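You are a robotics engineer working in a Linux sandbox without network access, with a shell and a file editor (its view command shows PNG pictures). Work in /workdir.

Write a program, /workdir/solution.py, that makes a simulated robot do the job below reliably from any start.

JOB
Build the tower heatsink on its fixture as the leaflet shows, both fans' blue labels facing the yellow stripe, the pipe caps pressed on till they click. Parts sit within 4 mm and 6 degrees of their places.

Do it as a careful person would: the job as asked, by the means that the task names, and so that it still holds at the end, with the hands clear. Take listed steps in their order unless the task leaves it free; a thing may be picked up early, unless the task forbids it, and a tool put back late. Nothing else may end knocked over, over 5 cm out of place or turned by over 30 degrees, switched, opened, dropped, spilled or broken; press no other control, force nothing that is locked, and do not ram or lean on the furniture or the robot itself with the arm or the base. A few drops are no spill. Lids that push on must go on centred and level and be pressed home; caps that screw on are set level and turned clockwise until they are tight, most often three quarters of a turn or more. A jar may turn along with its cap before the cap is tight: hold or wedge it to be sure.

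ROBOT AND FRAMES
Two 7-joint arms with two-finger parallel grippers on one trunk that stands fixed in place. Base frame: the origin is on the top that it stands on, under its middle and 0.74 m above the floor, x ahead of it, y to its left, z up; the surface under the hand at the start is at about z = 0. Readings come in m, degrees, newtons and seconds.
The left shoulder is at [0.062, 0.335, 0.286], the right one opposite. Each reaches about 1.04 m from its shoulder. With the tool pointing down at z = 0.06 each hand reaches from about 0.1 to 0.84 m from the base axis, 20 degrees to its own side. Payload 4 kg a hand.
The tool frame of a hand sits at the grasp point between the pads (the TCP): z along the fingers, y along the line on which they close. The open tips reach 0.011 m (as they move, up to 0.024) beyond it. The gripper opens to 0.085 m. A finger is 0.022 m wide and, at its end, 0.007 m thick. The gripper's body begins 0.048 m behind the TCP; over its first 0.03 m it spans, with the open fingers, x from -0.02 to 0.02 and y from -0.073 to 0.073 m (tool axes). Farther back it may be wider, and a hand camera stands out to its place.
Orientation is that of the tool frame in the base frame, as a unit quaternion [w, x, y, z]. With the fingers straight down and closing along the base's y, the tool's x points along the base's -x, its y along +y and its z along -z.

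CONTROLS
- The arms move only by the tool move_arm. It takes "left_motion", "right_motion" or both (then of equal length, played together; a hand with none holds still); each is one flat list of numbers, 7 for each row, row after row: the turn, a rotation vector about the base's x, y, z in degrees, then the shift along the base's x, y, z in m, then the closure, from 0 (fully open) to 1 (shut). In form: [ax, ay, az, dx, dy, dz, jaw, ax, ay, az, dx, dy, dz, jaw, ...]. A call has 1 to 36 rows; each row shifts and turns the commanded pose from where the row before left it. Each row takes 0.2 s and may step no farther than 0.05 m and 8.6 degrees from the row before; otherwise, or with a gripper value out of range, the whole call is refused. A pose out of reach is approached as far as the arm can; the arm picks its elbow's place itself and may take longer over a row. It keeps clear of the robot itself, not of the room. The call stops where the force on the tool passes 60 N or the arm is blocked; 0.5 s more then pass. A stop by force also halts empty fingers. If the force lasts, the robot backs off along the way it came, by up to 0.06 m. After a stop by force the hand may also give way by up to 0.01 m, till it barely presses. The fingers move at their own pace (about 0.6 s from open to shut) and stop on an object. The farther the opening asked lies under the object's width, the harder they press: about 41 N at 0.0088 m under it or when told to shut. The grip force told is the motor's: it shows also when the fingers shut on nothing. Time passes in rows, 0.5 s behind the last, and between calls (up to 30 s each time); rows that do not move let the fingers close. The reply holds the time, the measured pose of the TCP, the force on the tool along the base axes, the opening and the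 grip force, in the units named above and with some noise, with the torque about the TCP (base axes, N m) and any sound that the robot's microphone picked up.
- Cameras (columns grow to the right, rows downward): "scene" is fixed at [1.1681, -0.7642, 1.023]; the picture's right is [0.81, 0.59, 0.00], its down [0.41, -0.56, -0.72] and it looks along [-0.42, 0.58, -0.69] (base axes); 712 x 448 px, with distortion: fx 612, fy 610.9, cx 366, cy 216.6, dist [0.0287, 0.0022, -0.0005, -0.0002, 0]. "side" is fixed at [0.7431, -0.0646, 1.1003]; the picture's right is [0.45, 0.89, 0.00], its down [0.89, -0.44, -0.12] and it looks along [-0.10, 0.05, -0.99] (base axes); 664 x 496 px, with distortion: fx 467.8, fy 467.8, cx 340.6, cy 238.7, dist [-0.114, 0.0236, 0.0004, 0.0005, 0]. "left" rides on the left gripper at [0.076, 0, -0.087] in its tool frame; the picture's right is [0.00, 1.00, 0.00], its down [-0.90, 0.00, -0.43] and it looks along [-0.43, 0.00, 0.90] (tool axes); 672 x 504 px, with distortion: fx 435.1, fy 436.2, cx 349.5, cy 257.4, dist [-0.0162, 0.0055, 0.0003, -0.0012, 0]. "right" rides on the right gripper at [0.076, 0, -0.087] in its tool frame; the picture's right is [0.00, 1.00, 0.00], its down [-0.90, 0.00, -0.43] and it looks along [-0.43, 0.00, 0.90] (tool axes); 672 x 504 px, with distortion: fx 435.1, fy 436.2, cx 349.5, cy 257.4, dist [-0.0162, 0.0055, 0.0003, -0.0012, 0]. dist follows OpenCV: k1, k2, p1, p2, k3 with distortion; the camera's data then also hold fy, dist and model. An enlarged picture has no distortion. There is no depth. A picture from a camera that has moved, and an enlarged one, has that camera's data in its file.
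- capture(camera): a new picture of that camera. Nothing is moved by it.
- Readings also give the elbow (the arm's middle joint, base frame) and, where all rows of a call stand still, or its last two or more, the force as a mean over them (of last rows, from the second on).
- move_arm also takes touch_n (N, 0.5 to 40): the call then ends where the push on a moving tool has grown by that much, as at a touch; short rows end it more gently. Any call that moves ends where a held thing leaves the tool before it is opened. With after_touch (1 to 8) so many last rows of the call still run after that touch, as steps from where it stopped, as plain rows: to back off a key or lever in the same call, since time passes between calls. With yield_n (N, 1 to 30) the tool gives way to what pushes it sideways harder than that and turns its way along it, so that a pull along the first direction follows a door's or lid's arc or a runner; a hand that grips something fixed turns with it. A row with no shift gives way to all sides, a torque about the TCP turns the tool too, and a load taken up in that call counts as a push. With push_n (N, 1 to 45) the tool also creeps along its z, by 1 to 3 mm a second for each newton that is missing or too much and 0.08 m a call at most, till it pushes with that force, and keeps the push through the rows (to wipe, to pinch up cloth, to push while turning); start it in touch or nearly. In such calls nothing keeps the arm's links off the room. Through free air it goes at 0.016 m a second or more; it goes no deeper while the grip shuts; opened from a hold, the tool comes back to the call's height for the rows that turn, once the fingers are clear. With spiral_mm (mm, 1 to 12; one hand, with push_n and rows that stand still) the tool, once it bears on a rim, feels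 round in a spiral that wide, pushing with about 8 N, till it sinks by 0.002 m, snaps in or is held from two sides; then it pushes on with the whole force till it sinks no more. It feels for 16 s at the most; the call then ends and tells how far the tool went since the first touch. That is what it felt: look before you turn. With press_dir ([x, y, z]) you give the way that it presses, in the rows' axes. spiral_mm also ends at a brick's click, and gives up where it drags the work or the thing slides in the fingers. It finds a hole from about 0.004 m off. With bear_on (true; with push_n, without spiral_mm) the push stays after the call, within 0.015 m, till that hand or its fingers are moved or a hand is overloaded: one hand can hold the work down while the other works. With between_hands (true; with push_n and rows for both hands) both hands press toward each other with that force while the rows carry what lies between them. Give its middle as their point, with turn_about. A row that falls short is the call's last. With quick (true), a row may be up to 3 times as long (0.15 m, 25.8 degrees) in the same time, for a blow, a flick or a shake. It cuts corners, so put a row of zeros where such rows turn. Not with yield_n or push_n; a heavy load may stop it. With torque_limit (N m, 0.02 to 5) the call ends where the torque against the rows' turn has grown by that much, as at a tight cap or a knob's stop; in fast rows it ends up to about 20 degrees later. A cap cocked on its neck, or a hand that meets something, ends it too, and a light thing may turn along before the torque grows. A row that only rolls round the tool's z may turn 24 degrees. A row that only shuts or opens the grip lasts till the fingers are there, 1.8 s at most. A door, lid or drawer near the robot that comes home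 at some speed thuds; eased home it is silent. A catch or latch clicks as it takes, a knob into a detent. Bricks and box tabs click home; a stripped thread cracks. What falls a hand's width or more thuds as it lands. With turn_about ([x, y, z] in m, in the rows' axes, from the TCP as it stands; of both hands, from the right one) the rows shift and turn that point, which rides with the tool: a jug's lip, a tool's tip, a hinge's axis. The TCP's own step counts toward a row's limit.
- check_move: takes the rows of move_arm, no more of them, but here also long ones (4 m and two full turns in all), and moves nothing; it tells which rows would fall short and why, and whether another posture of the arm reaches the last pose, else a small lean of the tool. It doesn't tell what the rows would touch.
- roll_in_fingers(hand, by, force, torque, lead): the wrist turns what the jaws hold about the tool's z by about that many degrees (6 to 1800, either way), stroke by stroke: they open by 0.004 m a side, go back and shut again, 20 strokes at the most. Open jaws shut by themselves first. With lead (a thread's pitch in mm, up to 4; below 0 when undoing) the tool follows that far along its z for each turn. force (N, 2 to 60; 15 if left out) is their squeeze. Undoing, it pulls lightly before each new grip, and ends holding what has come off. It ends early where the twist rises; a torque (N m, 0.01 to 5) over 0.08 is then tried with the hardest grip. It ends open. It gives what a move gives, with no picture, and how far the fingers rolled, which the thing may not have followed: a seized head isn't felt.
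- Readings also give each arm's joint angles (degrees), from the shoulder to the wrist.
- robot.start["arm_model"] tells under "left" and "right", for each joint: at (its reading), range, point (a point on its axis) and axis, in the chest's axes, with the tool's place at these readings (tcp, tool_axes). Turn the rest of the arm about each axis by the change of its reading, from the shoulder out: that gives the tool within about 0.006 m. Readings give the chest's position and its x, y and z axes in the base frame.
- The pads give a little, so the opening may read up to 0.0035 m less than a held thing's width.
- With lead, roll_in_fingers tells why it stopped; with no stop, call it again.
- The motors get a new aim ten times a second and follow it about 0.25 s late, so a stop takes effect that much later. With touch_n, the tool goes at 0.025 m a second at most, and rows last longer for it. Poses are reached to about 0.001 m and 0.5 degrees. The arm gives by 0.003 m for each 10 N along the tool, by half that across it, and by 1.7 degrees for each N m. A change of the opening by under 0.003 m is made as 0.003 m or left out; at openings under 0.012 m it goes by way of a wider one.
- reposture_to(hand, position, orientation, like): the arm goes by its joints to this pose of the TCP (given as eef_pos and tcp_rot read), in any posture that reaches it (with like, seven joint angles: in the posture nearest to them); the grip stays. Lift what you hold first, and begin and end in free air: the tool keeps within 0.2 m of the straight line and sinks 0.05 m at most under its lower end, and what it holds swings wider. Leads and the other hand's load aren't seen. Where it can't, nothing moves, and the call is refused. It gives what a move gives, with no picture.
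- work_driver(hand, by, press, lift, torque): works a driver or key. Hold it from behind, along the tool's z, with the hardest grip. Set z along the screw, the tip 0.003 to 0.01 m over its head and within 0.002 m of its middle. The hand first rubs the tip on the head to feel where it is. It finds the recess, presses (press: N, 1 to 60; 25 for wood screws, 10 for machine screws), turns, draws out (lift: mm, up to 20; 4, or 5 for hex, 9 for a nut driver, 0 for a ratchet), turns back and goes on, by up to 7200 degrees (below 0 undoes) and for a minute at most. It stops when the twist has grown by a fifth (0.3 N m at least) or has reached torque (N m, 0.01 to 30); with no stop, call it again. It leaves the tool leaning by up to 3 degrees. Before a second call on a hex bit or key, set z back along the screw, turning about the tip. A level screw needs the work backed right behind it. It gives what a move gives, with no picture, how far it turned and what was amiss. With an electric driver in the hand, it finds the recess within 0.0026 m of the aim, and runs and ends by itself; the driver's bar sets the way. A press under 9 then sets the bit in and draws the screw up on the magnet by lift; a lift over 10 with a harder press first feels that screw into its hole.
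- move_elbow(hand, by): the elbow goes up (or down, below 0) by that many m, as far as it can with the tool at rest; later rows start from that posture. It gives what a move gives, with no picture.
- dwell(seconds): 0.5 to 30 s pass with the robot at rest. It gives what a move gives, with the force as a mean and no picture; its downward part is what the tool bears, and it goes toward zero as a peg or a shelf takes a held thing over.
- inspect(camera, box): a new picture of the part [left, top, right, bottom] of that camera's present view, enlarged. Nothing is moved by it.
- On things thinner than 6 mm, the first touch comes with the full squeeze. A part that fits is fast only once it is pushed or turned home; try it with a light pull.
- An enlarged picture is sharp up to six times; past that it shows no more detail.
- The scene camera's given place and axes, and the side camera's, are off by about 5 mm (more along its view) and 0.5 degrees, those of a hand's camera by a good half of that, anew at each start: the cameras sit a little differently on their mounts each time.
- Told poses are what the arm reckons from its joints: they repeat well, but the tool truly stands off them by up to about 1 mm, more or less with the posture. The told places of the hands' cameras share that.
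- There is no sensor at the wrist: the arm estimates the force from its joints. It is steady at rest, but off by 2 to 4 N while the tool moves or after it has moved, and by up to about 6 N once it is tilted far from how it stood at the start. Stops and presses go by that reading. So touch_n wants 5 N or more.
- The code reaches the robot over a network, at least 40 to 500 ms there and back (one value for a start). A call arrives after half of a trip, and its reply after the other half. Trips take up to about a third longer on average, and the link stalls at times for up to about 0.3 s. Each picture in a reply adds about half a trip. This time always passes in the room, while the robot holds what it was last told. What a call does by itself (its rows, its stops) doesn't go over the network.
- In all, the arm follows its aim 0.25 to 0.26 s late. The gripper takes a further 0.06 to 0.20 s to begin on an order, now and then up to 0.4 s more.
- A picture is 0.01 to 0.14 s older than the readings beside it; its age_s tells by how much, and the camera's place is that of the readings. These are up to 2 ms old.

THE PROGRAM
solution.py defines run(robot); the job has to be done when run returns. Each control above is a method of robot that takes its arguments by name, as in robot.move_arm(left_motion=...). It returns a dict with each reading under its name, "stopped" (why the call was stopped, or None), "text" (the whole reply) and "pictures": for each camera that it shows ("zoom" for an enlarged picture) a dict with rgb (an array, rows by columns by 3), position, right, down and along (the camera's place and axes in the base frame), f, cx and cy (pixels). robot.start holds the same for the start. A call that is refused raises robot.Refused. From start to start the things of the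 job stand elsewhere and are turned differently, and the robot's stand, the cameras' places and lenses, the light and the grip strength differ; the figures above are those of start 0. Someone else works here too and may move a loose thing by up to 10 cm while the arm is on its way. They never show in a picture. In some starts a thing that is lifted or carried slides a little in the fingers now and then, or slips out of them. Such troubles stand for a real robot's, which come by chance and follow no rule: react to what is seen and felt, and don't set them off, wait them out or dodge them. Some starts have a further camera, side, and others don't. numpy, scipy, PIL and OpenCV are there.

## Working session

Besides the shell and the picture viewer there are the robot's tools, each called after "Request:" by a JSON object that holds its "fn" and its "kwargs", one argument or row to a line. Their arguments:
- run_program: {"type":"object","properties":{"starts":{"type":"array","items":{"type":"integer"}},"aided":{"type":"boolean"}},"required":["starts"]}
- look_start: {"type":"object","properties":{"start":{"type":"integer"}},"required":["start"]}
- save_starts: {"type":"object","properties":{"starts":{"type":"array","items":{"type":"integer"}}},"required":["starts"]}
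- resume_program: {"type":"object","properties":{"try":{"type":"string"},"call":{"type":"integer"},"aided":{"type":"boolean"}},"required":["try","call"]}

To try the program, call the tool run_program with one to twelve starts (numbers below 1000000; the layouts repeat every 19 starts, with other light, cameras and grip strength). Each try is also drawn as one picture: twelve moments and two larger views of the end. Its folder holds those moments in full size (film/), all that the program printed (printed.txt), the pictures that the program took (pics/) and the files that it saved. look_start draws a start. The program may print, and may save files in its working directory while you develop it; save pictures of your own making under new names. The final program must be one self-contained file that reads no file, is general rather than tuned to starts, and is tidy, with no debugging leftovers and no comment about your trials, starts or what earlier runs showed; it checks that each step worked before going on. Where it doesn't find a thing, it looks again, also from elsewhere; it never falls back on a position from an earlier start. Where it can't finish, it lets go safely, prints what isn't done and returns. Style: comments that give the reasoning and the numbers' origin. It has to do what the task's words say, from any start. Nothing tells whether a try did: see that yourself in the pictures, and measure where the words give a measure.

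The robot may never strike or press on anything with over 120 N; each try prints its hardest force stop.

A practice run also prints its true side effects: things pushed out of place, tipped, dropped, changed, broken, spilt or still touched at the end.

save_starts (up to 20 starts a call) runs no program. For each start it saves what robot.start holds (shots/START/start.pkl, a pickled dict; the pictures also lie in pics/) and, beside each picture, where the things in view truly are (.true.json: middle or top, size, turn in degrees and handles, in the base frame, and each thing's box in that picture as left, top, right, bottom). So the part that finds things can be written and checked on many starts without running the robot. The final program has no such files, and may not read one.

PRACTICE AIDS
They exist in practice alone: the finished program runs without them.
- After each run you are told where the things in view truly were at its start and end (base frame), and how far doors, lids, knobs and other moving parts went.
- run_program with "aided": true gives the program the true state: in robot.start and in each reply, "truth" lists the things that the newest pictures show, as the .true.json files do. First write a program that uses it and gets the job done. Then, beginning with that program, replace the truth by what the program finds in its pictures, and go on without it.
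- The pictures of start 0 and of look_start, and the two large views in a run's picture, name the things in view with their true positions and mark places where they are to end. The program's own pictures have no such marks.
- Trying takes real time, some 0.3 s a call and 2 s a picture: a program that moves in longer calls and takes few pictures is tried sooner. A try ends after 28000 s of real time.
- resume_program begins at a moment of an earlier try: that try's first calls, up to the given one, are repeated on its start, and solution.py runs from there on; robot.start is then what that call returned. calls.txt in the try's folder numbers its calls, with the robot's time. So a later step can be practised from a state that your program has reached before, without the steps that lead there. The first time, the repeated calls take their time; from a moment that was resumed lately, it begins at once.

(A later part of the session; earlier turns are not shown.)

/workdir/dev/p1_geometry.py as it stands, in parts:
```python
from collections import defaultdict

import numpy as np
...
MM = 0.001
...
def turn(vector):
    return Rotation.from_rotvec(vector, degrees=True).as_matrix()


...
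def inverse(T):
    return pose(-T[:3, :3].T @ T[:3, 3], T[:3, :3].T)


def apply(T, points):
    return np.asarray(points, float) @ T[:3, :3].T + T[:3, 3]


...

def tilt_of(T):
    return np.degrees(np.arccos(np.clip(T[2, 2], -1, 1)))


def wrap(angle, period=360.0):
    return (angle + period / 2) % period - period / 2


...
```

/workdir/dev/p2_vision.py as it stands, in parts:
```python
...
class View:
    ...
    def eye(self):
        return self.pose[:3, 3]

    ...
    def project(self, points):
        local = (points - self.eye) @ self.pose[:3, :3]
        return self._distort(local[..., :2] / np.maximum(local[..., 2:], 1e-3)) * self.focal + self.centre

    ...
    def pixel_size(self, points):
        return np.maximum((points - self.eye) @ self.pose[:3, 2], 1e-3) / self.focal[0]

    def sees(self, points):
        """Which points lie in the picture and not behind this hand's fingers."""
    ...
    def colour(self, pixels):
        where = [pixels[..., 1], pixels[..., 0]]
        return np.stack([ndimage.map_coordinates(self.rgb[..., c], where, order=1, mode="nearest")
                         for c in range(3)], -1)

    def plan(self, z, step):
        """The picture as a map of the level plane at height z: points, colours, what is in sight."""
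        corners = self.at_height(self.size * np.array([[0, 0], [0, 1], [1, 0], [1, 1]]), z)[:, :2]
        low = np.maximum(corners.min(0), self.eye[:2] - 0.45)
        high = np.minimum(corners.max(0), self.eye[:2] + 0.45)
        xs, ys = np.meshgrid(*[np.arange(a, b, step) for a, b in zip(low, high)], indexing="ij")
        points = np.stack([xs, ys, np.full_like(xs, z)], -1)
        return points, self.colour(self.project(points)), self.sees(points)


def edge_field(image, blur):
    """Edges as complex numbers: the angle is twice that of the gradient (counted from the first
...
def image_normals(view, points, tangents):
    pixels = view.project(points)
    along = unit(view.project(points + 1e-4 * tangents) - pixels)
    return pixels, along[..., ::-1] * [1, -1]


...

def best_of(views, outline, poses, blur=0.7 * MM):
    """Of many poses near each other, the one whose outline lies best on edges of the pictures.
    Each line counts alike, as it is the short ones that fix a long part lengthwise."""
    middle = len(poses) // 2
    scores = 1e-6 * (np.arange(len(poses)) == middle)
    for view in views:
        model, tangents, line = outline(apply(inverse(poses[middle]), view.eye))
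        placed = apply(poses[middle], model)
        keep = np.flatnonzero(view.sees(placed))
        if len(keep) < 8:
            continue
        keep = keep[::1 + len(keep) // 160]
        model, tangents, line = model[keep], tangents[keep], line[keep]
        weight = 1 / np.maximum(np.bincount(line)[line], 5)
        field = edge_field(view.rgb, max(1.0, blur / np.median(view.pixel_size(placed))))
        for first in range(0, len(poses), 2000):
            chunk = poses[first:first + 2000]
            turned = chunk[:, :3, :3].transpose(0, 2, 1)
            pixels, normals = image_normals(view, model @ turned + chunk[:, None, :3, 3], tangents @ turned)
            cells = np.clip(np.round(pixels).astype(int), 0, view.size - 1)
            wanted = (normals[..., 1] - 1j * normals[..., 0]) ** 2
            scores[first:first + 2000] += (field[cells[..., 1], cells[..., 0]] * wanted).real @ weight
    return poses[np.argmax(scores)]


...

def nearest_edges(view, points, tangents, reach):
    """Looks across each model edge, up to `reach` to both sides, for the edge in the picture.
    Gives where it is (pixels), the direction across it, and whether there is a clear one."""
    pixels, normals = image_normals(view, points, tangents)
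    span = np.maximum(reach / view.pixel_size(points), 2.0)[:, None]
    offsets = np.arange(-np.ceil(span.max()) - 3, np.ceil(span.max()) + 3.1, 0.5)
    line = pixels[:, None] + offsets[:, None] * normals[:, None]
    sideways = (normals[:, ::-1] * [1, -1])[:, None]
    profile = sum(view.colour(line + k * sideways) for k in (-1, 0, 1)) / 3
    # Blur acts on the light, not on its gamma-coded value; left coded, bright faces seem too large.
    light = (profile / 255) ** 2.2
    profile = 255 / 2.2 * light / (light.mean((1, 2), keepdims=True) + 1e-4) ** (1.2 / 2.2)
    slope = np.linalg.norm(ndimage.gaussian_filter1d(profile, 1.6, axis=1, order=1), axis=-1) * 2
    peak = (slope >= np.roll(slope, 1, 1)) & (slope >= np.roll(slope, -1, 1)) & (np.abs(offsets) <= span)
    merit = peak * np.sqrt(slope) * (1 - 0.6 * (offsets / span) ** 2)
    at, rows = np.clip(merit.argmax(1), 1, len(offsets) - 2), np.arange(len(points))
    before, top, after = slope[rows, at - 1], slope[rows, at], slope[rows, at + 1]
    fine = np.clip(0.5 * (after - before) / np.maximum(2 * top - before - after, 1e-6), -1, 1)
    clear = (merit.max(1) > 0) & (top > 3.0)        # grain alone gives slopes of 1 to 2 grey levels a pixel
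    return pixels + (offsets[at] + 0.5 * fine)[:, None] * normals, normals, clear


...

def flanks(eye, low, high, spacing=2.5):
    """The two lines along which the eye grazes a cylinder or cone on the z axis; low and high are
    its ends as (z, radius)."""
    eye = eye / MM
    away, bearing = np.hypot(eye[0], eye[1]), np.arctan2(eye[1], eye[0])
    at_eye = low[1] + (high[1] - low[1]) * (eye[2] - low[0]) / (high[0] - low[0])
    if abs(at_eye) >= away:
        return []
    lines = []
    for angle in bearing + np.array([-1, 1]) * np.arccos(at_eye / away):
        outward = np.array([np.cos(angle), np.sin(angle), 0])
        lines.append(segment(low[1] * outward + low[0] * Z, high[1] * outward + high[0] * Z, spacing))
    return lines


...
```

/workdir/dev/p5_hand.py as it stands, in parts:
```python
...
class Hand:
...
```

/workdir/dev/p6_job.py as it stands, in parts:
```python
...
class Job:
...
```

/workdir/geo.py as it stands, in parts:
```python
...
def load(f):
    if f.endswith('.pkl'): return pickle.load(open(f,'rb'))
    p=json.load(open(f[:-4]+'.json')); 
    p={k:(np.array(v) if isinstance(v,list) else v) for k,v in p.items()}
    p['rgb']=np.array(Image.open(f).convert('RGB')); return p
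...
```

View /tmp/m.png

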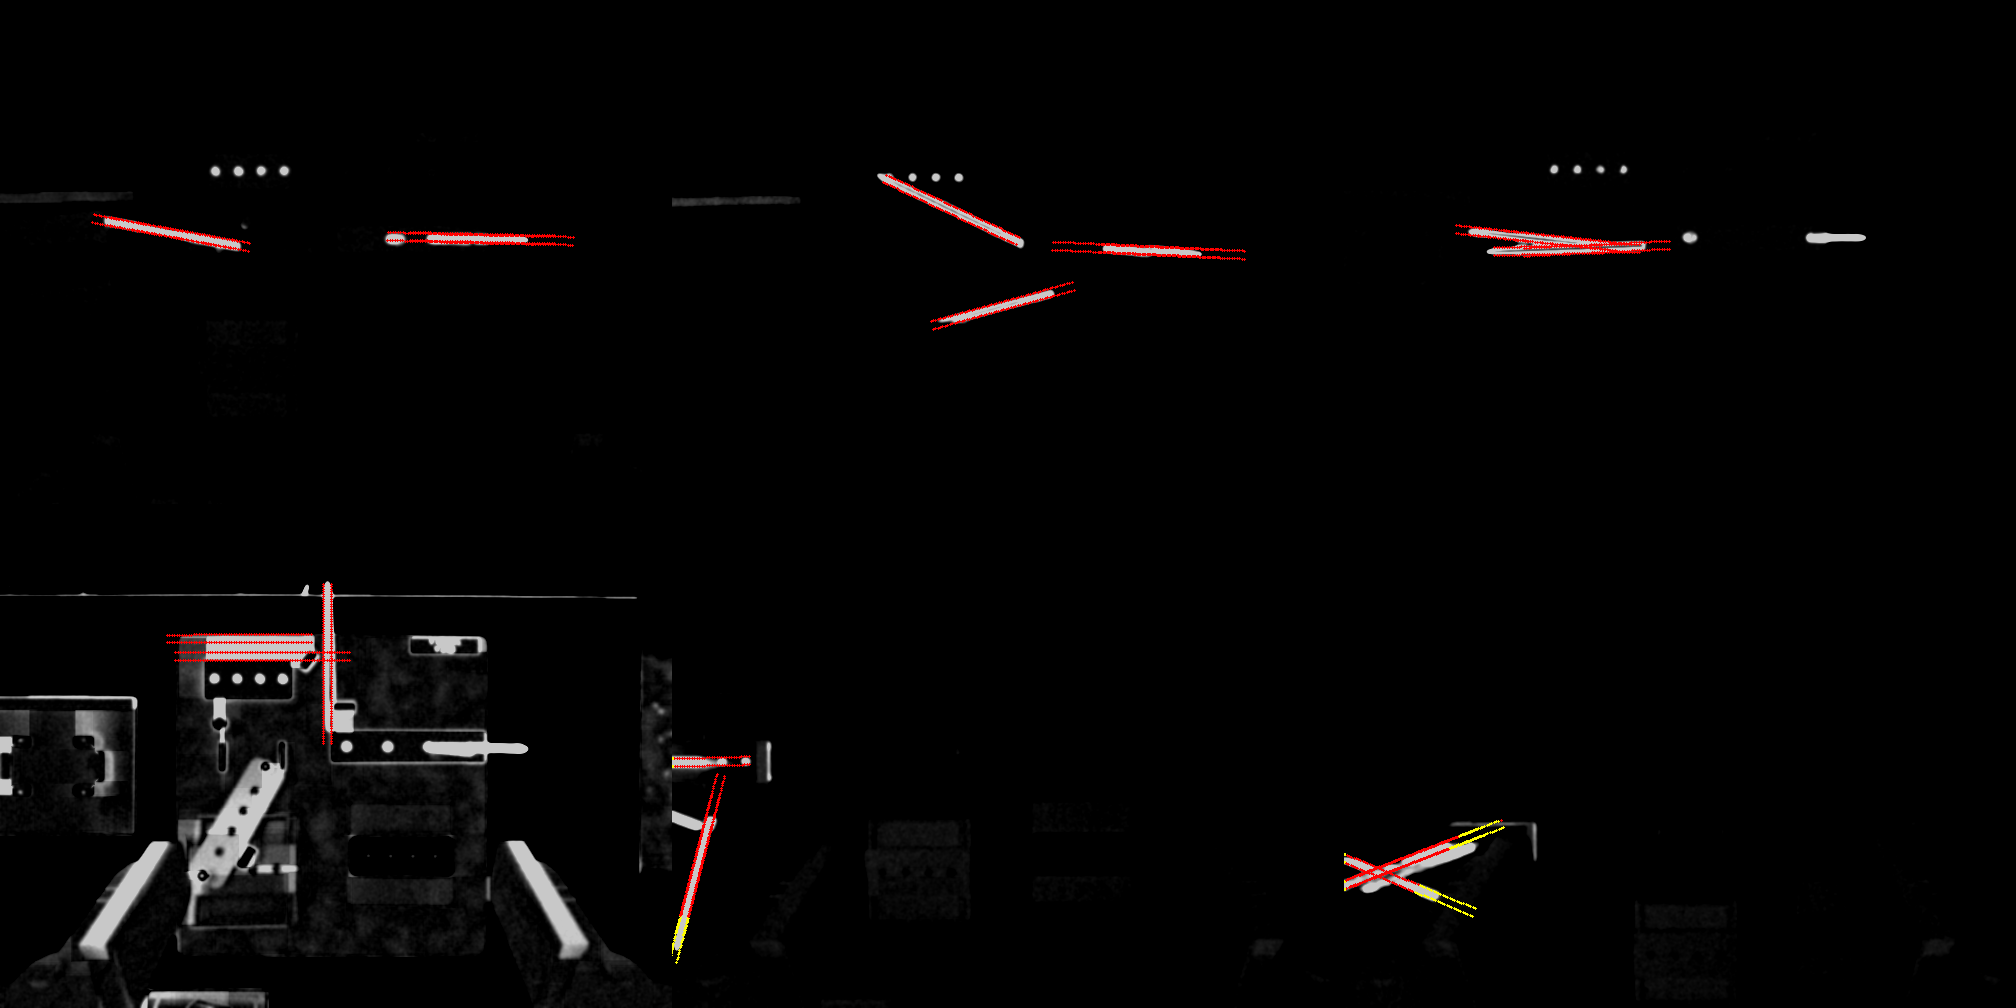

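```bash
cd /workdir && python3 - <<'EOF'
p='/workdir/dev/p2_vision.py'; s=open(p).read()
a=s.index("def best_of("); b=s.index("def nearest_edges(")
s=s[:a]+'''def ranked(views, outline, poses, blur=0.7 * MM):
    """Many poses near each other, in the order of how well their outline lies on edges of the
    pictures.  Each line counts alike, as it is the short ones that fix a long part lengthwise."""
    middle = len(poses) // 2
    scores = 1e-6 * (np.arange(len(poses)) == middle)
    for view in views:
        model, tangents, line = outline(apply(inverse(poses[middle]), view.eye))
        placed = apply(poses[middle], model)
        keep = np.flatnonzero(view.sees(placed))
        if len(keep) < 8:
            continue
        keep = keep[::1 + len(keep) // 160]
        model, tangents, line = model[keep], tangents[keep], line[keep]
        weight = 1 / np.maximum(np.bincount(line)[line], 5)
        field = edge_field(view.rgb, max(1.0, blur / np.median(view.pixel_size(placed))))
        for first in range(0, len(poses), 2000):
            chunk = poses[first:first + 2000]
            turned = chunk[:, :3, :3].transpose(0, 2, 1)
            pixels, normals = image_normals(view, model @ turned + chunk[:, None, :3, 3], tangents @ turned)
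            cells = np.clip(np.round(pixels).astype(int), 0, view.size - 1)
            wanted = (normals[..., 1] - 1j * normals[..., 0]) ** 2
            scores[first:first + 2000] += (field[cells[..., 1], cells[..., 0]] * wanted).real @ weight
    return poses[np.argsort(-scores)]


def moves(rows):
    """Poses from rows of x, y, z (mm) and turns about them (degrees)."""
    poses = np.tile(np.eye(4), (len(rows), 1, 1))
    poses[:, :3, :3], poses[:, :3, 3] = turn(rows[:, 3:]), rows[:, :3] * MM
    return poses


def variations(T, frame, **spans):
    """Poses round T.  spans: x, y, z (mm) and rx, ry, rz (degrees) as (half range, step), meant in
    the axes and about the origin of `frame`."""
    axes = [np.arange(-spans[k][0], spans[k][0] + 1e-6, spans[k][1]) if k in spans else [0.0]
            for k in ("x", "y", "z", "rx", "ry", "rz")]
    return frame @ moves(np.stack(np.meshgrid(*axes, indexing="ij"), -1).reshape(-1, 6)) @ inverse(frame) @ T


def home_in(views, outline, guess, stray):
    """A search in all six freedoms, too many for a grid: poses are strewn round the guess, then ever
    closer round the best ones, while the pictures are blurred less and less."""
    chance, best = np.random.default_rng(0), guess[None]
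    for share, blur in ((1, 2.5), (0.4, 2.0), (0.25, 1.4), (0.12, 1.0), (0.06, 0.7)):
        poses = best[np.arange(3000) % len(best)] @ moves(chance.normal(size=(3000, 6)) * stray * share)
        poses[1500] = best[0]
        best = ranked(views, outline, poses, blur * MM)[:40]
    return best[0]


'''+s[b:]
s=s.replace('''    def plan(self, z, step):''','''    def colour_at(self, T, points):
        return self.colour(self.project(apply(T, points)))

    def only_copper(self):
        """The picture with copper light and all else black.  Nothing else on the bench is redder than
        grey, so the reddest tenth of the picture tells the camera's colour cast."""
        red, green, _ = np.moveaxis(ndimage.gaussian_filter(self.rgb, (1, 1, 0)) + 10, -1, 0)
        view = copy.copy(self)
        redness = red / max(1.0, np.percentile(red / green, 90)) - green
        view.rgb = np.repeat(np.clip(5 * redness, 0, 100)[..., None], 3, -1)
        return view

    def plan(self, z, step):''')
s=s.replace('''def flanks(eye''','''def laid(outline, upright):
    """The outline in another frame, in which the part's own frame has the pose `upright`."""
    def edges(eye):
        points, tangents, line = outline(apply(inverse(upright), eye))
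        return apply(upright, points), tangents @ upright[:3, :3].T, line
    return edges


def flanks(eye''')
open(p,'w').write(s)
p='/workdir/dev/p1_geometry.py'; s=open(p).read()
s=s.replace("from collections import defaultdict\n","import copy\nfrom collections import defaultdict\n")
a=s.index("def tilt_of"); b=s.index("def wrap(")
s=s[:a]+s[b:]
open(p,'w').write(s)
EOF
cat > dev/views.py <<'EOF'

SPOTS = {
 0.0: []}
def run(robot):
    job = Job.__new__(Job); job.left, job.right = Hand.__new__(Hand), Hand.__new__(Hand)
EOF
for s in 2 6 13 7; do tail -1 runs/016_start$s/calls.txt | cut -c1-200; grep -h "^cal" runs/016_start$s/log.txt; done; python3 - <<'EOF'
import pickle
p=pickle.load(open('/workdir/runs/016_start2/v034.pkl','rb')); print(p.keys())
import glob
d=pickle.load(open(sorted(glob.glob('/workdir/shots/*/start.pkl'))[0],'rb')); print(d.keys())
EOF
```

```text
206 544.6 s reposture_to
cal left 6 [-2.1 -0.3  5.5  0.1  0.  -0.1] [500.2 -49.7  18.1   0.    0.    0.2] 0.062
cal right 6 [-0.  -0.4  2.   0.2  0.2  0.3] [500.  -49.8  17.8   0.    0.   -0.1] 0.123
237 536.2 s reposture_to
cal left 6 [ 3.2 -2.2 -3.3 -0.   0.3 -0.2] [499.8   0.1  18.5   0.    0.   -0. ] 0.06
cal right 6 [-1.1 -3.7  5.2  0.1  0.4  0.1] [500.1   0.8  18.4   0.    0.    0.1] 0.513
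cal right 6 [-0.4 -4.4  5.4 -0.1  0.2  0.1] [500.1   0.8  18.4   0.    0.    0. ] 0.451
cal right 6 [-3.2 -3.7  5.1  0.   0.8  0.2] [500.2   0.9  18.8   0.    0.    0. ] 0.542
212 540.0 s reposture_to
cal left 6 [ 0.4  1.9 -0.9  0.   0.1  0.2] [500.2 -49.8  18.    0.    0.    0. ] 0.053
cal right 6 [ 2.5 -2.  -0.4  0.2  0.1  0.2] [500.2 -50.2  18.    0.    0.   -0.1] 0.087
339 940.9 s reposture_to
cal left 6 [ 1.2 -0.  -1.2  0.2 -0.3  0.3] [550.2   0.6  18.4   0.    0.   -0. ] 0.055
cal right 6 [ 4.5  1.4  0.6 -0.2 -0.  -0.1] [550.1   0.   18.3   0.    0.    0. ] 0.07
dict_keys(['position', 'right', 'down', 'along', 'f', 'cx', 'cy', 'fy', 'dist', 'model', 'age_s', 'rgb', 'tcp', 'mount', 'width'])
dict_keys(['stopped', 'text', 'time', 'left_eef_pos', 'left_tcp_rot', 'left_force', 'left_moment', 'left_gripper_width', 'left_finger_force', 'left_joint angles', 'left_elbow', 'right_eef_pos', 'right_tcp_rot', 'right_force', 'right_moment', 'right_gripper_width', 'right_finger_force', 'right_joint angles', 'right_elbow', 'chest position', 'chest axes', 'pictures', 'arm_model'])
```

```bash
cd /workdir; wc -l dev/*.py; cat dev/p1_geometry.py dev/p2_vision.py
```

```text
   65 dev/core0.py
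   30 dev/debug.py
   35 dev/drops.py
   99 dev/gather1.py
   98 dev/p1_geometry.py
  329 dev/p2_vision.py
   62 dev/p3_fixture.py
  200 dev/p4_parts.py
  167 dev/p5_hand.py
  387 dev/p6_job.py
    5 dev/views.py
 1477 total
import copy
from collections import defaultdict

import numpy as np
from scipy import fft, ndimage, optimize
from scipy.spatial.transform import Rotation

MM = 0.001
X, Y, Z = np.eye(3)

# ------------------------------------------------------------------ poses
# A pose is a 4 x 4 matrix.  Angles are in degrees and lengths in m, unless marked as mm.

DOWN = np.diag([-1.0, 1.0, -1.0])       # the tool's axes with the fingers straight down


def turn(vector):
    return Rotation.from_rotvec(vector, degrees=True).as_matrix()


def turn_vector(matrix):
    return Rotation.from_matrix(matrix).as_rotvec(degrees=True)


def unit(v):
    return v / np.maximum(np.linalg.norm(v, axis=-1, keepdims=True), 1e-12)


def pose(position=(0, 0, 0), rotation=np.eye(3)):
    T = np.eye(4)
    T[:3, :3], T[:3, 3] = rotation, position
    return T


def flat_pose(position, yaw):
    return pose(position, turn(Z * yaw))


def inverse(T):
    return pose(-T[:3, :3].T @ T[:3, 3], T[:3, :3].T)


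def apply(T, points):
    return np.asarray(points, float) @ T[:3, :3].T + T[:3, 3]


def shifted(T, shift):
    return pose(T[:3, 3] + shift, T[:3, :3])


def yaw_of(T):
    return np.degrees(np.arctan2(T[1, 0], T[0, 0]))


def wrap(angle, period=360.0):
    return (angle + period / 2) % period - period / 2


def attitude(yaw, lean=0.0):
    """Fingers down.  The camera is on the side -x at yaw 0, -y at 90, +x at 180 and +y at 270.
    A lean tips the fingers toward the camera's side; at 25 degrees the camera looks straight down."""
    return turn(Z * yaw) @ DOWN @ turn(Y * lean)


def to_angles(R, middle):
    """A tool attitude as (swing about x, swing about y, yaw).  The yaw is counted within half a turn
    of the middle of the wrist's range, so going straight between two triples never passes its stop."""
    axis = np.cross(-Z, R[:, 2])
    swing = unit(axis) * np.degrees(np.arctan2(np.linalg.norm(axis), -R[2, 2]))
    return np.array([swing[0], swing[1], middle + wrap(yaw_of(turn(-swing) @ R @ DOWN) - middle)])


def from_angles(angles):
    return turn([angles[0], angles[1], 0]) @ attitude(angles[2])


# ------------------------------------------------------------------ the gripper (from its data sheet)

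OPEN = 0.085
CAMERA = pose([0.076, 0, -0.0875], turn(Y * -25.5) @ np.array([[0, -1, 0], [1, 0, 0], [0, 0, 1.0]]))


def tip_reach(width):
    """How far the fingertips stand beyond the TCP.  They swing on links 57 mm long, which gives
    the stated 11 mm when open and 24 mm when shut."""
    across = 0.0376 - (OPEN - width) / 2
    return min(0.024, 0.011 + np.sqrt(0.05715 ** 2 - across ** 2) - 0.043)


def finger_boxes(width):
    """Boxes (low corner, high corner; tool frame) round the pads and the links behind them."""
    tip, half = tip_reach(width), width / 2
    boxes = []
    for low, high in (([-0.0118, half - 0.001, tip - 0.039], [0.0118, half + 0.015, tip + 0.001]),
                      ([-0.016, half, tip - 0.06], [0.016, half + 0.035, tip - 0.037]),
                      ([-0.021, 0, -0.1], [0.021, 0.073, -0.048])):
        boxes += [(low, high), ([low[0], -high[1], low[2]], [high[0], -low[1], high[2]])]
    return np.array(boxes)


# ------------------------------------------------------------------ pictures

class View:
    """A picture of a hand's camera, taken with the TCP at `tcp`.  `mount` corrects where the camera
    sits on the hand; `width` is the gripper's opening, which tells what the fingers hide."""

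    def __init__(self, picture, tcp, mount, width):
        # The camera's axes come with one more decimal than the tool's quaternion.
        axes = np.stack([picture["right"], picture["down"], picture["along"]], 1)
        self.tool = pose(tcp, Rotation.from_matrix(axes).as_matrix() @ CAMERA[:3, :3].T)
        self.pose = self.tool @ CAMERA @ mount
        self.width = width
        self.rgb = np.asarray(picture["rgb"], np.float32)
        self.grey = np.median(self.rgb)
        self.size = np.array(self.rgb.shape[1::-1])
        self.focal = np.array([picture["f"], picture.get("fy", picture["f"])])
        self.centre = np.array([picture["cx"], picture["cy"]])
        self.dist = picture.get("dist")

    @property
    def eye(self):
        return self.pose[:3, 3]

    def _distort(self, q):
        if self.dist is None:
            return q
        k1, k2, p1, p2, k3 = self.dist
        x, y = q[..., 0], q[..., 1]
        r2 = np.minimum(x * x + y * y, 4.0)
        gain = 1 + r2 * (k1 + r2 * (k2 + r2 * k3))
        return np.stack([x * gain + 2 * p1 * x * y + p2 * (r2 + 2 * x * x),
                         y * gain + p1 * (r2 + 2 * y * y) + 2 * p2 * x * y], -1)

    def project(self, points):
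        local = (points - self.eye) @ self.pose[:3, :3]
        return self._distort(local[..., :2] / np.maximum(local[..., 2:], 1e-3)) * self.focal + self.centre

    def rays(self, pixels):
        seen = (np.asarray(pixels, float) - self.centre) / self.focal
        q = seen
        for _ in range(5):
            q = q + seen - self._distort(q)
        return unit(np.concatenate([q, np.ones_like(q[..., :1])], -1) @ self.pose[:3, :3].T)

    def at_height(self, pixels, z):
        rays = self.rays(pixels)
        return self.eye + rays * ((z - self.eye[2]) / rays[..., 2:])

    def pixel_size(self, points):
        return np.maximum((points - self.eye) @ self.pose[:3, 2], 1e-3) / self.focal[0]

    def sees(self, points):
        """Which points lie in the picture and not behind this hand's fingers."""
        pixels = self.project(points)
        free = np.all((pixels > 2) & (pixels < self.size - 3), -1)
        to_tool = inverse(self.tool)
        eye = apply(to_tool, self.eye)
        way = apply(to_tool, points) - eye + 1e-9
        for low, high in finger_boxes(self.width):
            a, b = (low - eye) / way, (high - eye) / way
            enter, leave = np.minimum(a, b).max(-1), np.maximum(a, b).min(-1)
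            free &= ~((enter < leave) & (enter < 0.995))
        return free

    def colour(self, pixels):
        where = [pixels[..., 1], pixels[..., 0]]
        return np.stack([ndimage.map_coordinates(self.rgb[..., c], where, order=1, mode="nearest")
                         for c in range(3)], -1)

    def colour_at(self, T, points):
        return self.colour(self.project(apply(T, points)))

    def only_copper(self):
        """The picture with copper light and all else black.  Nothing else on the bench is redder than
        grey, so the reddest tenth of the picture tells the camera's colour cast."""
        red, green, _ = np.moveaxis(ndimage.gaussian_filter(self.rgb, (1, 1, 0)) + 10, -1, 0)
        view = copy.copy(self)
        redness = red / max(1.0, np.percentile(red / green, 90)) - green
        view.rgb = np.repeat(np.clip(5 * redness, 0, 100)[..., None], 3, -1)
        return view

    def plan(self, z, step):
        """The picture as a map of the level plane at height z: points, colours, what is in sight."""
        corners = self.at_height(self.size * np.array([[0, 0], [0, 1], [1, 0], [1, 1]]), z)[:, :2]
        low = np.maximum(corners.min(0), self.eye[:2] - 0.45)
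        high = np.minimum(corners.max(0), self.eye[:2] + 0.45)
        xs, ys = np.meshgrid(*[np.arange(a, b, step) for a, b in zip(low, high)], indexing="ij")
        points = np.stack([xs, ys, np.full_like(xs, z)], -1)
        return points, self.colour(self.project(points)), self.sees(points)


def edge_field(image, blur):
    """Edges as complex numbers: the angle is twice that of the gradient (counted from the first
    image axis), so light-dark and dark-light are alike; the size runs up to 1 for any clear edge,
    so that black parts count as much as shiny ones."""
    a = ndimage.gaussian_filter(image, (blur, blur, 0), order=(1, 0, 0)) * blur
    b = ndimage.gaussian_filter(image, (blur, blur, 0), order=(0, 1, 0)) * blur
    power = (a * a + b * b).sum(-1)
    floor = max(4 * np.median(power), 0.02 * np.percentile(power, 90), 2.0)
    field = ((a + 1j * b) ** 2).sum(-1) / (power + floor)
    return field * np.sqrt((power + 1e-6) / (ndimage.maximum_filter(power, 2 * int(1.5 * blur) + 1) + 1e-6))


def image_normals(view, points, tangents):
    pixels = view.project(points)
    along = unit(view.project(points + 1e-4 * tangents) - pixels)
    return pixels, along[..., ::-1] * [1, -1]


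def scan(view, outline, z, yaws, least, step=1.25 * MM):
    """Level poses at height z, best first, at which the outline lies on edges of the picture."""
    points, image, seen = view.plan(z, step)
    field = edge_field(image, 1.0) * ndimage.binary_erosion(seen, iterations=2)
    model, tangents, _ = outline(np.array([0, 0, 1.0]))
    model, tangents = (v[np.abs(model[:, 2]) < 1.5 * MM] for v in (model, tangents))
    size = [fft.next_fast_len(n + int(0.12 / step)) for n in seen.shape]
    spectrum = fft.fft2(field.astype(np.complex64), size)
    best, best_yaw = np.full(seen.shape, -1.0), np.zeros(seen.shape)
    for yaw in yaws:
        R = turn(Z * yaw)
        cells, t = np.round((model @ R.T)[:, :2] / step).astype(int), tangents @ R.T
        stamp = np.zeros(size, np.complex64)
        np.add.at(stamp, tuple(cells.T), -(t[:, 0] + 1j * t[:, 1]) ** 2 / len(t))
        score = fft.ifft2(spectrum * np.conj(fft.fft2(stamp))).real[:seen.shape[0], :seen.shape[1]]
        best_yaw[score > best] = yaw
        best = np.maximum(best, score)
    peaks = np.argwhere((best == ndimage.maximum_filter(best, 11)) & (best > least))
    peaks = sorted(map(tuple, peaks), key=lambda cell: -best[cell])
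    return [flat_pose(points[cell], best_yaw[cell]) for cell in peaks]


def ranked(views, outline, poses, blur=0.7 * MM):
    """Many poses near each other, in the order of how well their outline lies on edges of the
    pictures.  Each line counts alike, as it is the short ones that fix a long part lengthwise."""
    middle = len(poses) // 2
    scores = 1e-6 * (np.arange(len(poses)) == middle)
    for view in views:
        model, tangents, line = outline(apply(inverse(poses[middle]), view.eye))
        placed = apply(poses[middle], model)
        keep = np.flatnonzero(view.sees(placed))
        if len(keep) < 8:
            continue
        keep = keep[::1 + len(keep) // 160]
        model, tangents, line = model[keep], tangents[keep], line[keep]
        weight = 1 / np.maximum(np.bincount(line)[line], 5)
        field = edge_field(view.rgb, max(1.0, blur / np.median(view.pixel_size(placed))))
        for first in range(0, len(poses), 2000):
            chunk = poses[first:first + 2000]
            turned = chunk[:, :3, :3].transpose(0, 2, 1)
            pixels, normals = image_normals(view, model @ turned + chunk[:, None, :3, 3], tangents @ turned)
            cells = np.clip(np.round(pixels).astype(int), 0, view.size - 1)
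            wanted = (normals[..., 1] - 1j * normals[..., 0]) ** 2
            scores[first:first + 2000] += (field[cells[..., 1], cells[..., 0]] * wanted).real @ weight
    return poses[np.argsort(-scores)]


def moves(rows):
    """Poses from rows of x, y, z (mm) and turns about them (degrees)."""
    poses = np.tile(np.eye(4), (len(rows), 1, 1))
    poses[:, :3, :3], poses[:, :3, 3] = turn(rows[:, 3:]), rows[:, :3] * MM
    return poses


def variations(T, frame, **spans):
    """Poses round T.  spans: x, y, z (mm) and rx, ry, rz (degrees) as (half range, step), meant in
    the axes and about the origin of `frame`."""
    axes = [np.arange(-spans[k][0], spans[k][0] + 1e-6, spans[k][1]) if k in spans else [0.0]
            for k in ("x", "y", "z", "rx", "ry", "rz")]
    return frame @ moves(np.stack(np.meshgrid(*axes, indexing="ij"), -1).reshape(-1, 6)) @ inverse(frame) @ T


def home_in(views, outline, guess, stray):
    """A search in all six freedoms, too many for a grid: poses are strewn round the guess, then ever
    closer round the best ones, while the pictures are blurred less and less."""
    chance, best = np.random.default_rng(0), guess[None]
    for share, blur in ((1, 2.5), (0.4, 2.0), (0.25, 1.4), (0.12, 1.0), (0.06, 0.7)):
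        poses = best[np.arange(3000) % len(best)] @ moves(chance.normal(size=(3000, 6)) * stray * share)
        poses[1500] = best[0]
        best = ranked(views, outline, poses, blur * MM)[:40]
    return best[0]


def nearest_edges(view, points, tangents, reach):
    """Looks across each model edge, up to `reach` to both sides, for the edge in the picture.
    Gives where it is (pixels), the direction across it, and whether there is a clear one."""
    pixels, normals = image_normals(view, points, tangents)
    span = np.maximum(reach / view.pixel_size(points), 2.0)[:, None]
    offsets = np.arange(-np.ceil(span.max()) - 3, np.ceil(span.max()) + 3.1, 0.5)
    line = pixels[:, None] + offsets[:, None] * normals[:, None]
    sideways = (normals[:, ::-1] * [1, -1])[:, None]
    profile = sum(view.colour(line + k * sideways) for k in (-1, 0, 1)) / 3
    # Blur acts on the light, not on its gamma-coded value; left coded, bright faces seem too large.
    light = (profile / 255) ** 2.2
    profile = 255 / 2.2 * light / (light.mean((1, 2), keepdims=True) + 1e-4) ** (1.2 / 2.2)
    slope = np.linalg.norm(ndimage.gaussian_filter1d(profile, 1.6, axis=1, order=1), axis=-1) * 2
    peak = (slope >= np.roll(slope, 1, 1)) & (slope >= np.roll(slope, -1, 1)) & (np.abs(offsets) <= span)
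    merit = peak * np.sqrt(slope) * (1 - 0.6 * (offsets / span) ** 2)
    at, rows = np.clip(merit.argmax(1), 1, len(offsets) - 2), np.arange(len(points))
    before, top, after = slope[rows, at - 1], slope[rows, at], slope[rows, at + 1]
    fine = np.clip(0.5 * (after - before) / np.maximum(2 * top - before - after, 1e-6), -1, 1)
    clear = (merit.max(1) > 0) & (top > 3.0)        # grain alone gives slopes of 1 to 2 grey levels a pixel
    return pixels + (offsets[at] + 0.5 * fine)[:, None] * normals, normals, clear


class Fit:
    """An outline drawn onto the edges of one or more pictures.

    slack: how far the pose may stray from the guess (standard deviations: x, y, z in mm, then turns
    about them in degrees), in the axes of `frame`; 0 holds that freedom fixed.
    Results: pose; support, the share of the outline in sight that lies on edges, each line or ring
    counting alike; weakest, the same for the second worst line alone (a part of another length, or
    one that is mistaken by a hole, misses at two lines at least)."""

    def __init__(self, views, outline, guess, slack, frame=None, reaches=(2.0, 1.0, 0.5)):
        self.views, self.outline, self.pose = views, outline, guess
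        self.support = self.weakest = 0.0
        frame = pose(guess[:3, 3]) if frame is None else frame
        for reach in reaches:
            if not self._match(reach * MM):
                return
            self._solve(guess, frame, np.asarray(slack, float), reach)
        if self._match(reaches[-1] * MM):
            hit = self.clear & (np.abs(self._errors(self.pose)) < self.limit)
            shares = sorted(hit[self.line == n].mean() for n in set(self.line) if np.sum(self.line == n) > 3)
            if len(shares) >= 2 * len(views):
                self.support, self.weakest = np.mean(shares), shares[2 * len(views) - 1]

    def _match(self, reach):
        self.matches, marks = [], []
        for number, view in enumerate(self.views):
            model, tangents, line = self.outline(apply(inverse(self.pose), view.eye))
            seen = view.sees(apply(self.pose, model))
            if seen.sum() < 8:
                return False
            points = apply(self.pose, model[seen])
            pixels, normals, clear = nearest_edges(view, points, tangents[seen] @ self.pose[:3, :3].T, reach)
            self.matches.append((view, model[seen], pixels, normals))
            marks.append((line[seen] + 100 * number, clear, np.maximum(0.3, 0.9 * view.pixel_size(points) / MM)))
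        self.line, self.clear, self.limit = map(np.concatenate, zip(*marks))
        return True

    def _errors(self, T):
        """How far each point lies from its edge, in mm at the part's distance."""
        errors = []
        for view, model, pixels, normals in self.matches:
            points = apply(T, model)
            errors.append(((view.project(points) - pixels) * normals).sum(-1) * view.pixel_size(points) / MM)
        return np.concatenate(errors)

    def _solve(self, guess, frame, slack, reach):
        def placed(v):
            return frame @ pose(v[:3] * MM, turn(v[3:])) @ inverse(frame) @ guess

        so_far = inverse(frame) @ self.pose @ inverse(guess) @ frame
        v = np.concatenate([so_far[:3, 3] / MM, turn_vector(so_far[:3, :3])])
        free = np.flatnonzero(slack)
        noise = 0.5         # mm a point: far more than its scatter, since neighbours share their errors
        for _ in range(5):
            e = self._errors(placed(v))
            J = np.stack([(self._errors(placed(v + 0.01 * np.eye(6)[k])) - e) / 0.01 for k in free], 1)
            weight = self.clear / (1 + (e / (0.25 * reach)) ** 2) ** 2 / noise ** 2
            v[free] -= np.linalg.solve(J.T @ (J * weight[:, None]) + np.diag(slack[free] ** -2),
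                                       J.T @ (weight * e) + v[free] / slack[free] ** 2)
        self.pose = placed(v)


# ------------------------------------------------------------------ outlines
# An outline gives, for an eye in the part's frame, points on its visible edges, their tangents and
# the number of the line that each belongs to.  The helpers' arguments are in mm.

def segment(a, b, spacing=2.5):
    a, b = np.array(a, float), np.array(b, float)
    shares = np.linspace(0, 1, max(2, int(np.linalg.norm(b - a) / spacing) + 1))[:, None]
    return (a + shares * (b - a)) * MM, np.tile(unit(b - a), (len(shares), 1))


def ring(centre, radius, count=24):
    angle = np.arange(count) * 2 * np.pi / count
    outward = np.stack([np.cos(angle), np.sin(angle), 0 * angle], 1)
    return (np.array(centre) + radius * outward) * MM, np.cross(Z, outward)


def sides(half_x, half_y, z=0.0, corner=1.5):
    """The four straight sides of a level rectangle, without its corners."""
    x, y = half_x - corner, half_y - corner
    return ([segment([s * half_x, -y, z], [s * half_x, y, z]) for s in (-1, 1)]
            + [segment([-x, s * half_y, z], [x, s * half_y, z]) for s in (-1, 1)])


def joined(pieces):
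    points, tangents = zip(*pieces)
    return np.concatenate(points), np.concatenate(tangents), np.repeat(range(len(points)), [len(p) for p in points])


def fixed_outline(pieces):
    edges = joined(pieces)
    return lambda eye: edges


def laid(outline, upright):
    """The outline in another frame, in which the part's own frame has the pose `upright`."""
    def edges(eye):
        points, tangents, line = outline(apply(inverse(upright), eye))
        return apply(upright, points), tangents @ upright[:3, :3].T, line
    return edges


def flanks(eye, low, high, spacing=2.5):
    """The two lines along which the eye grazes a cylinder or cone on the z axis; low and high are
    its ends as (z, radius)."""
    eye = eye / MM
    away, bearing = np.hypot(eye[0], eye[1]), np.arctan2(eye[1], eye[0])
    at_eye = low[1] + (high[1] - low[1]) * (eye[2] - low[0]) / (high[0] - low[0])
    if abs(at_eye) >= away:
        return []
    lines = []
    for angle in bearing + np.array([-1, 1]) * np.arccos(at_eye / away):
        outward = np.array([np.cos(angle), np.sin(angle), 0])
        lines.append(segment(low[1] * outward + low[0] * Z, high[1] * outward + high[0] * Z, spacing))
    return lines


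def arc(eye, z, radius, toward, count=24):
    """The half of a rim that is turned toward the eye (toward = 1) or away from it (-1)."""
    points, tangents = ring([0, 0, z], radius, count)
    keep = toward * (unit(points[:, :2]) @ unit(eye[:2] + 1e-9)) > 0.2
    return points[keep], tangents[keep]
```

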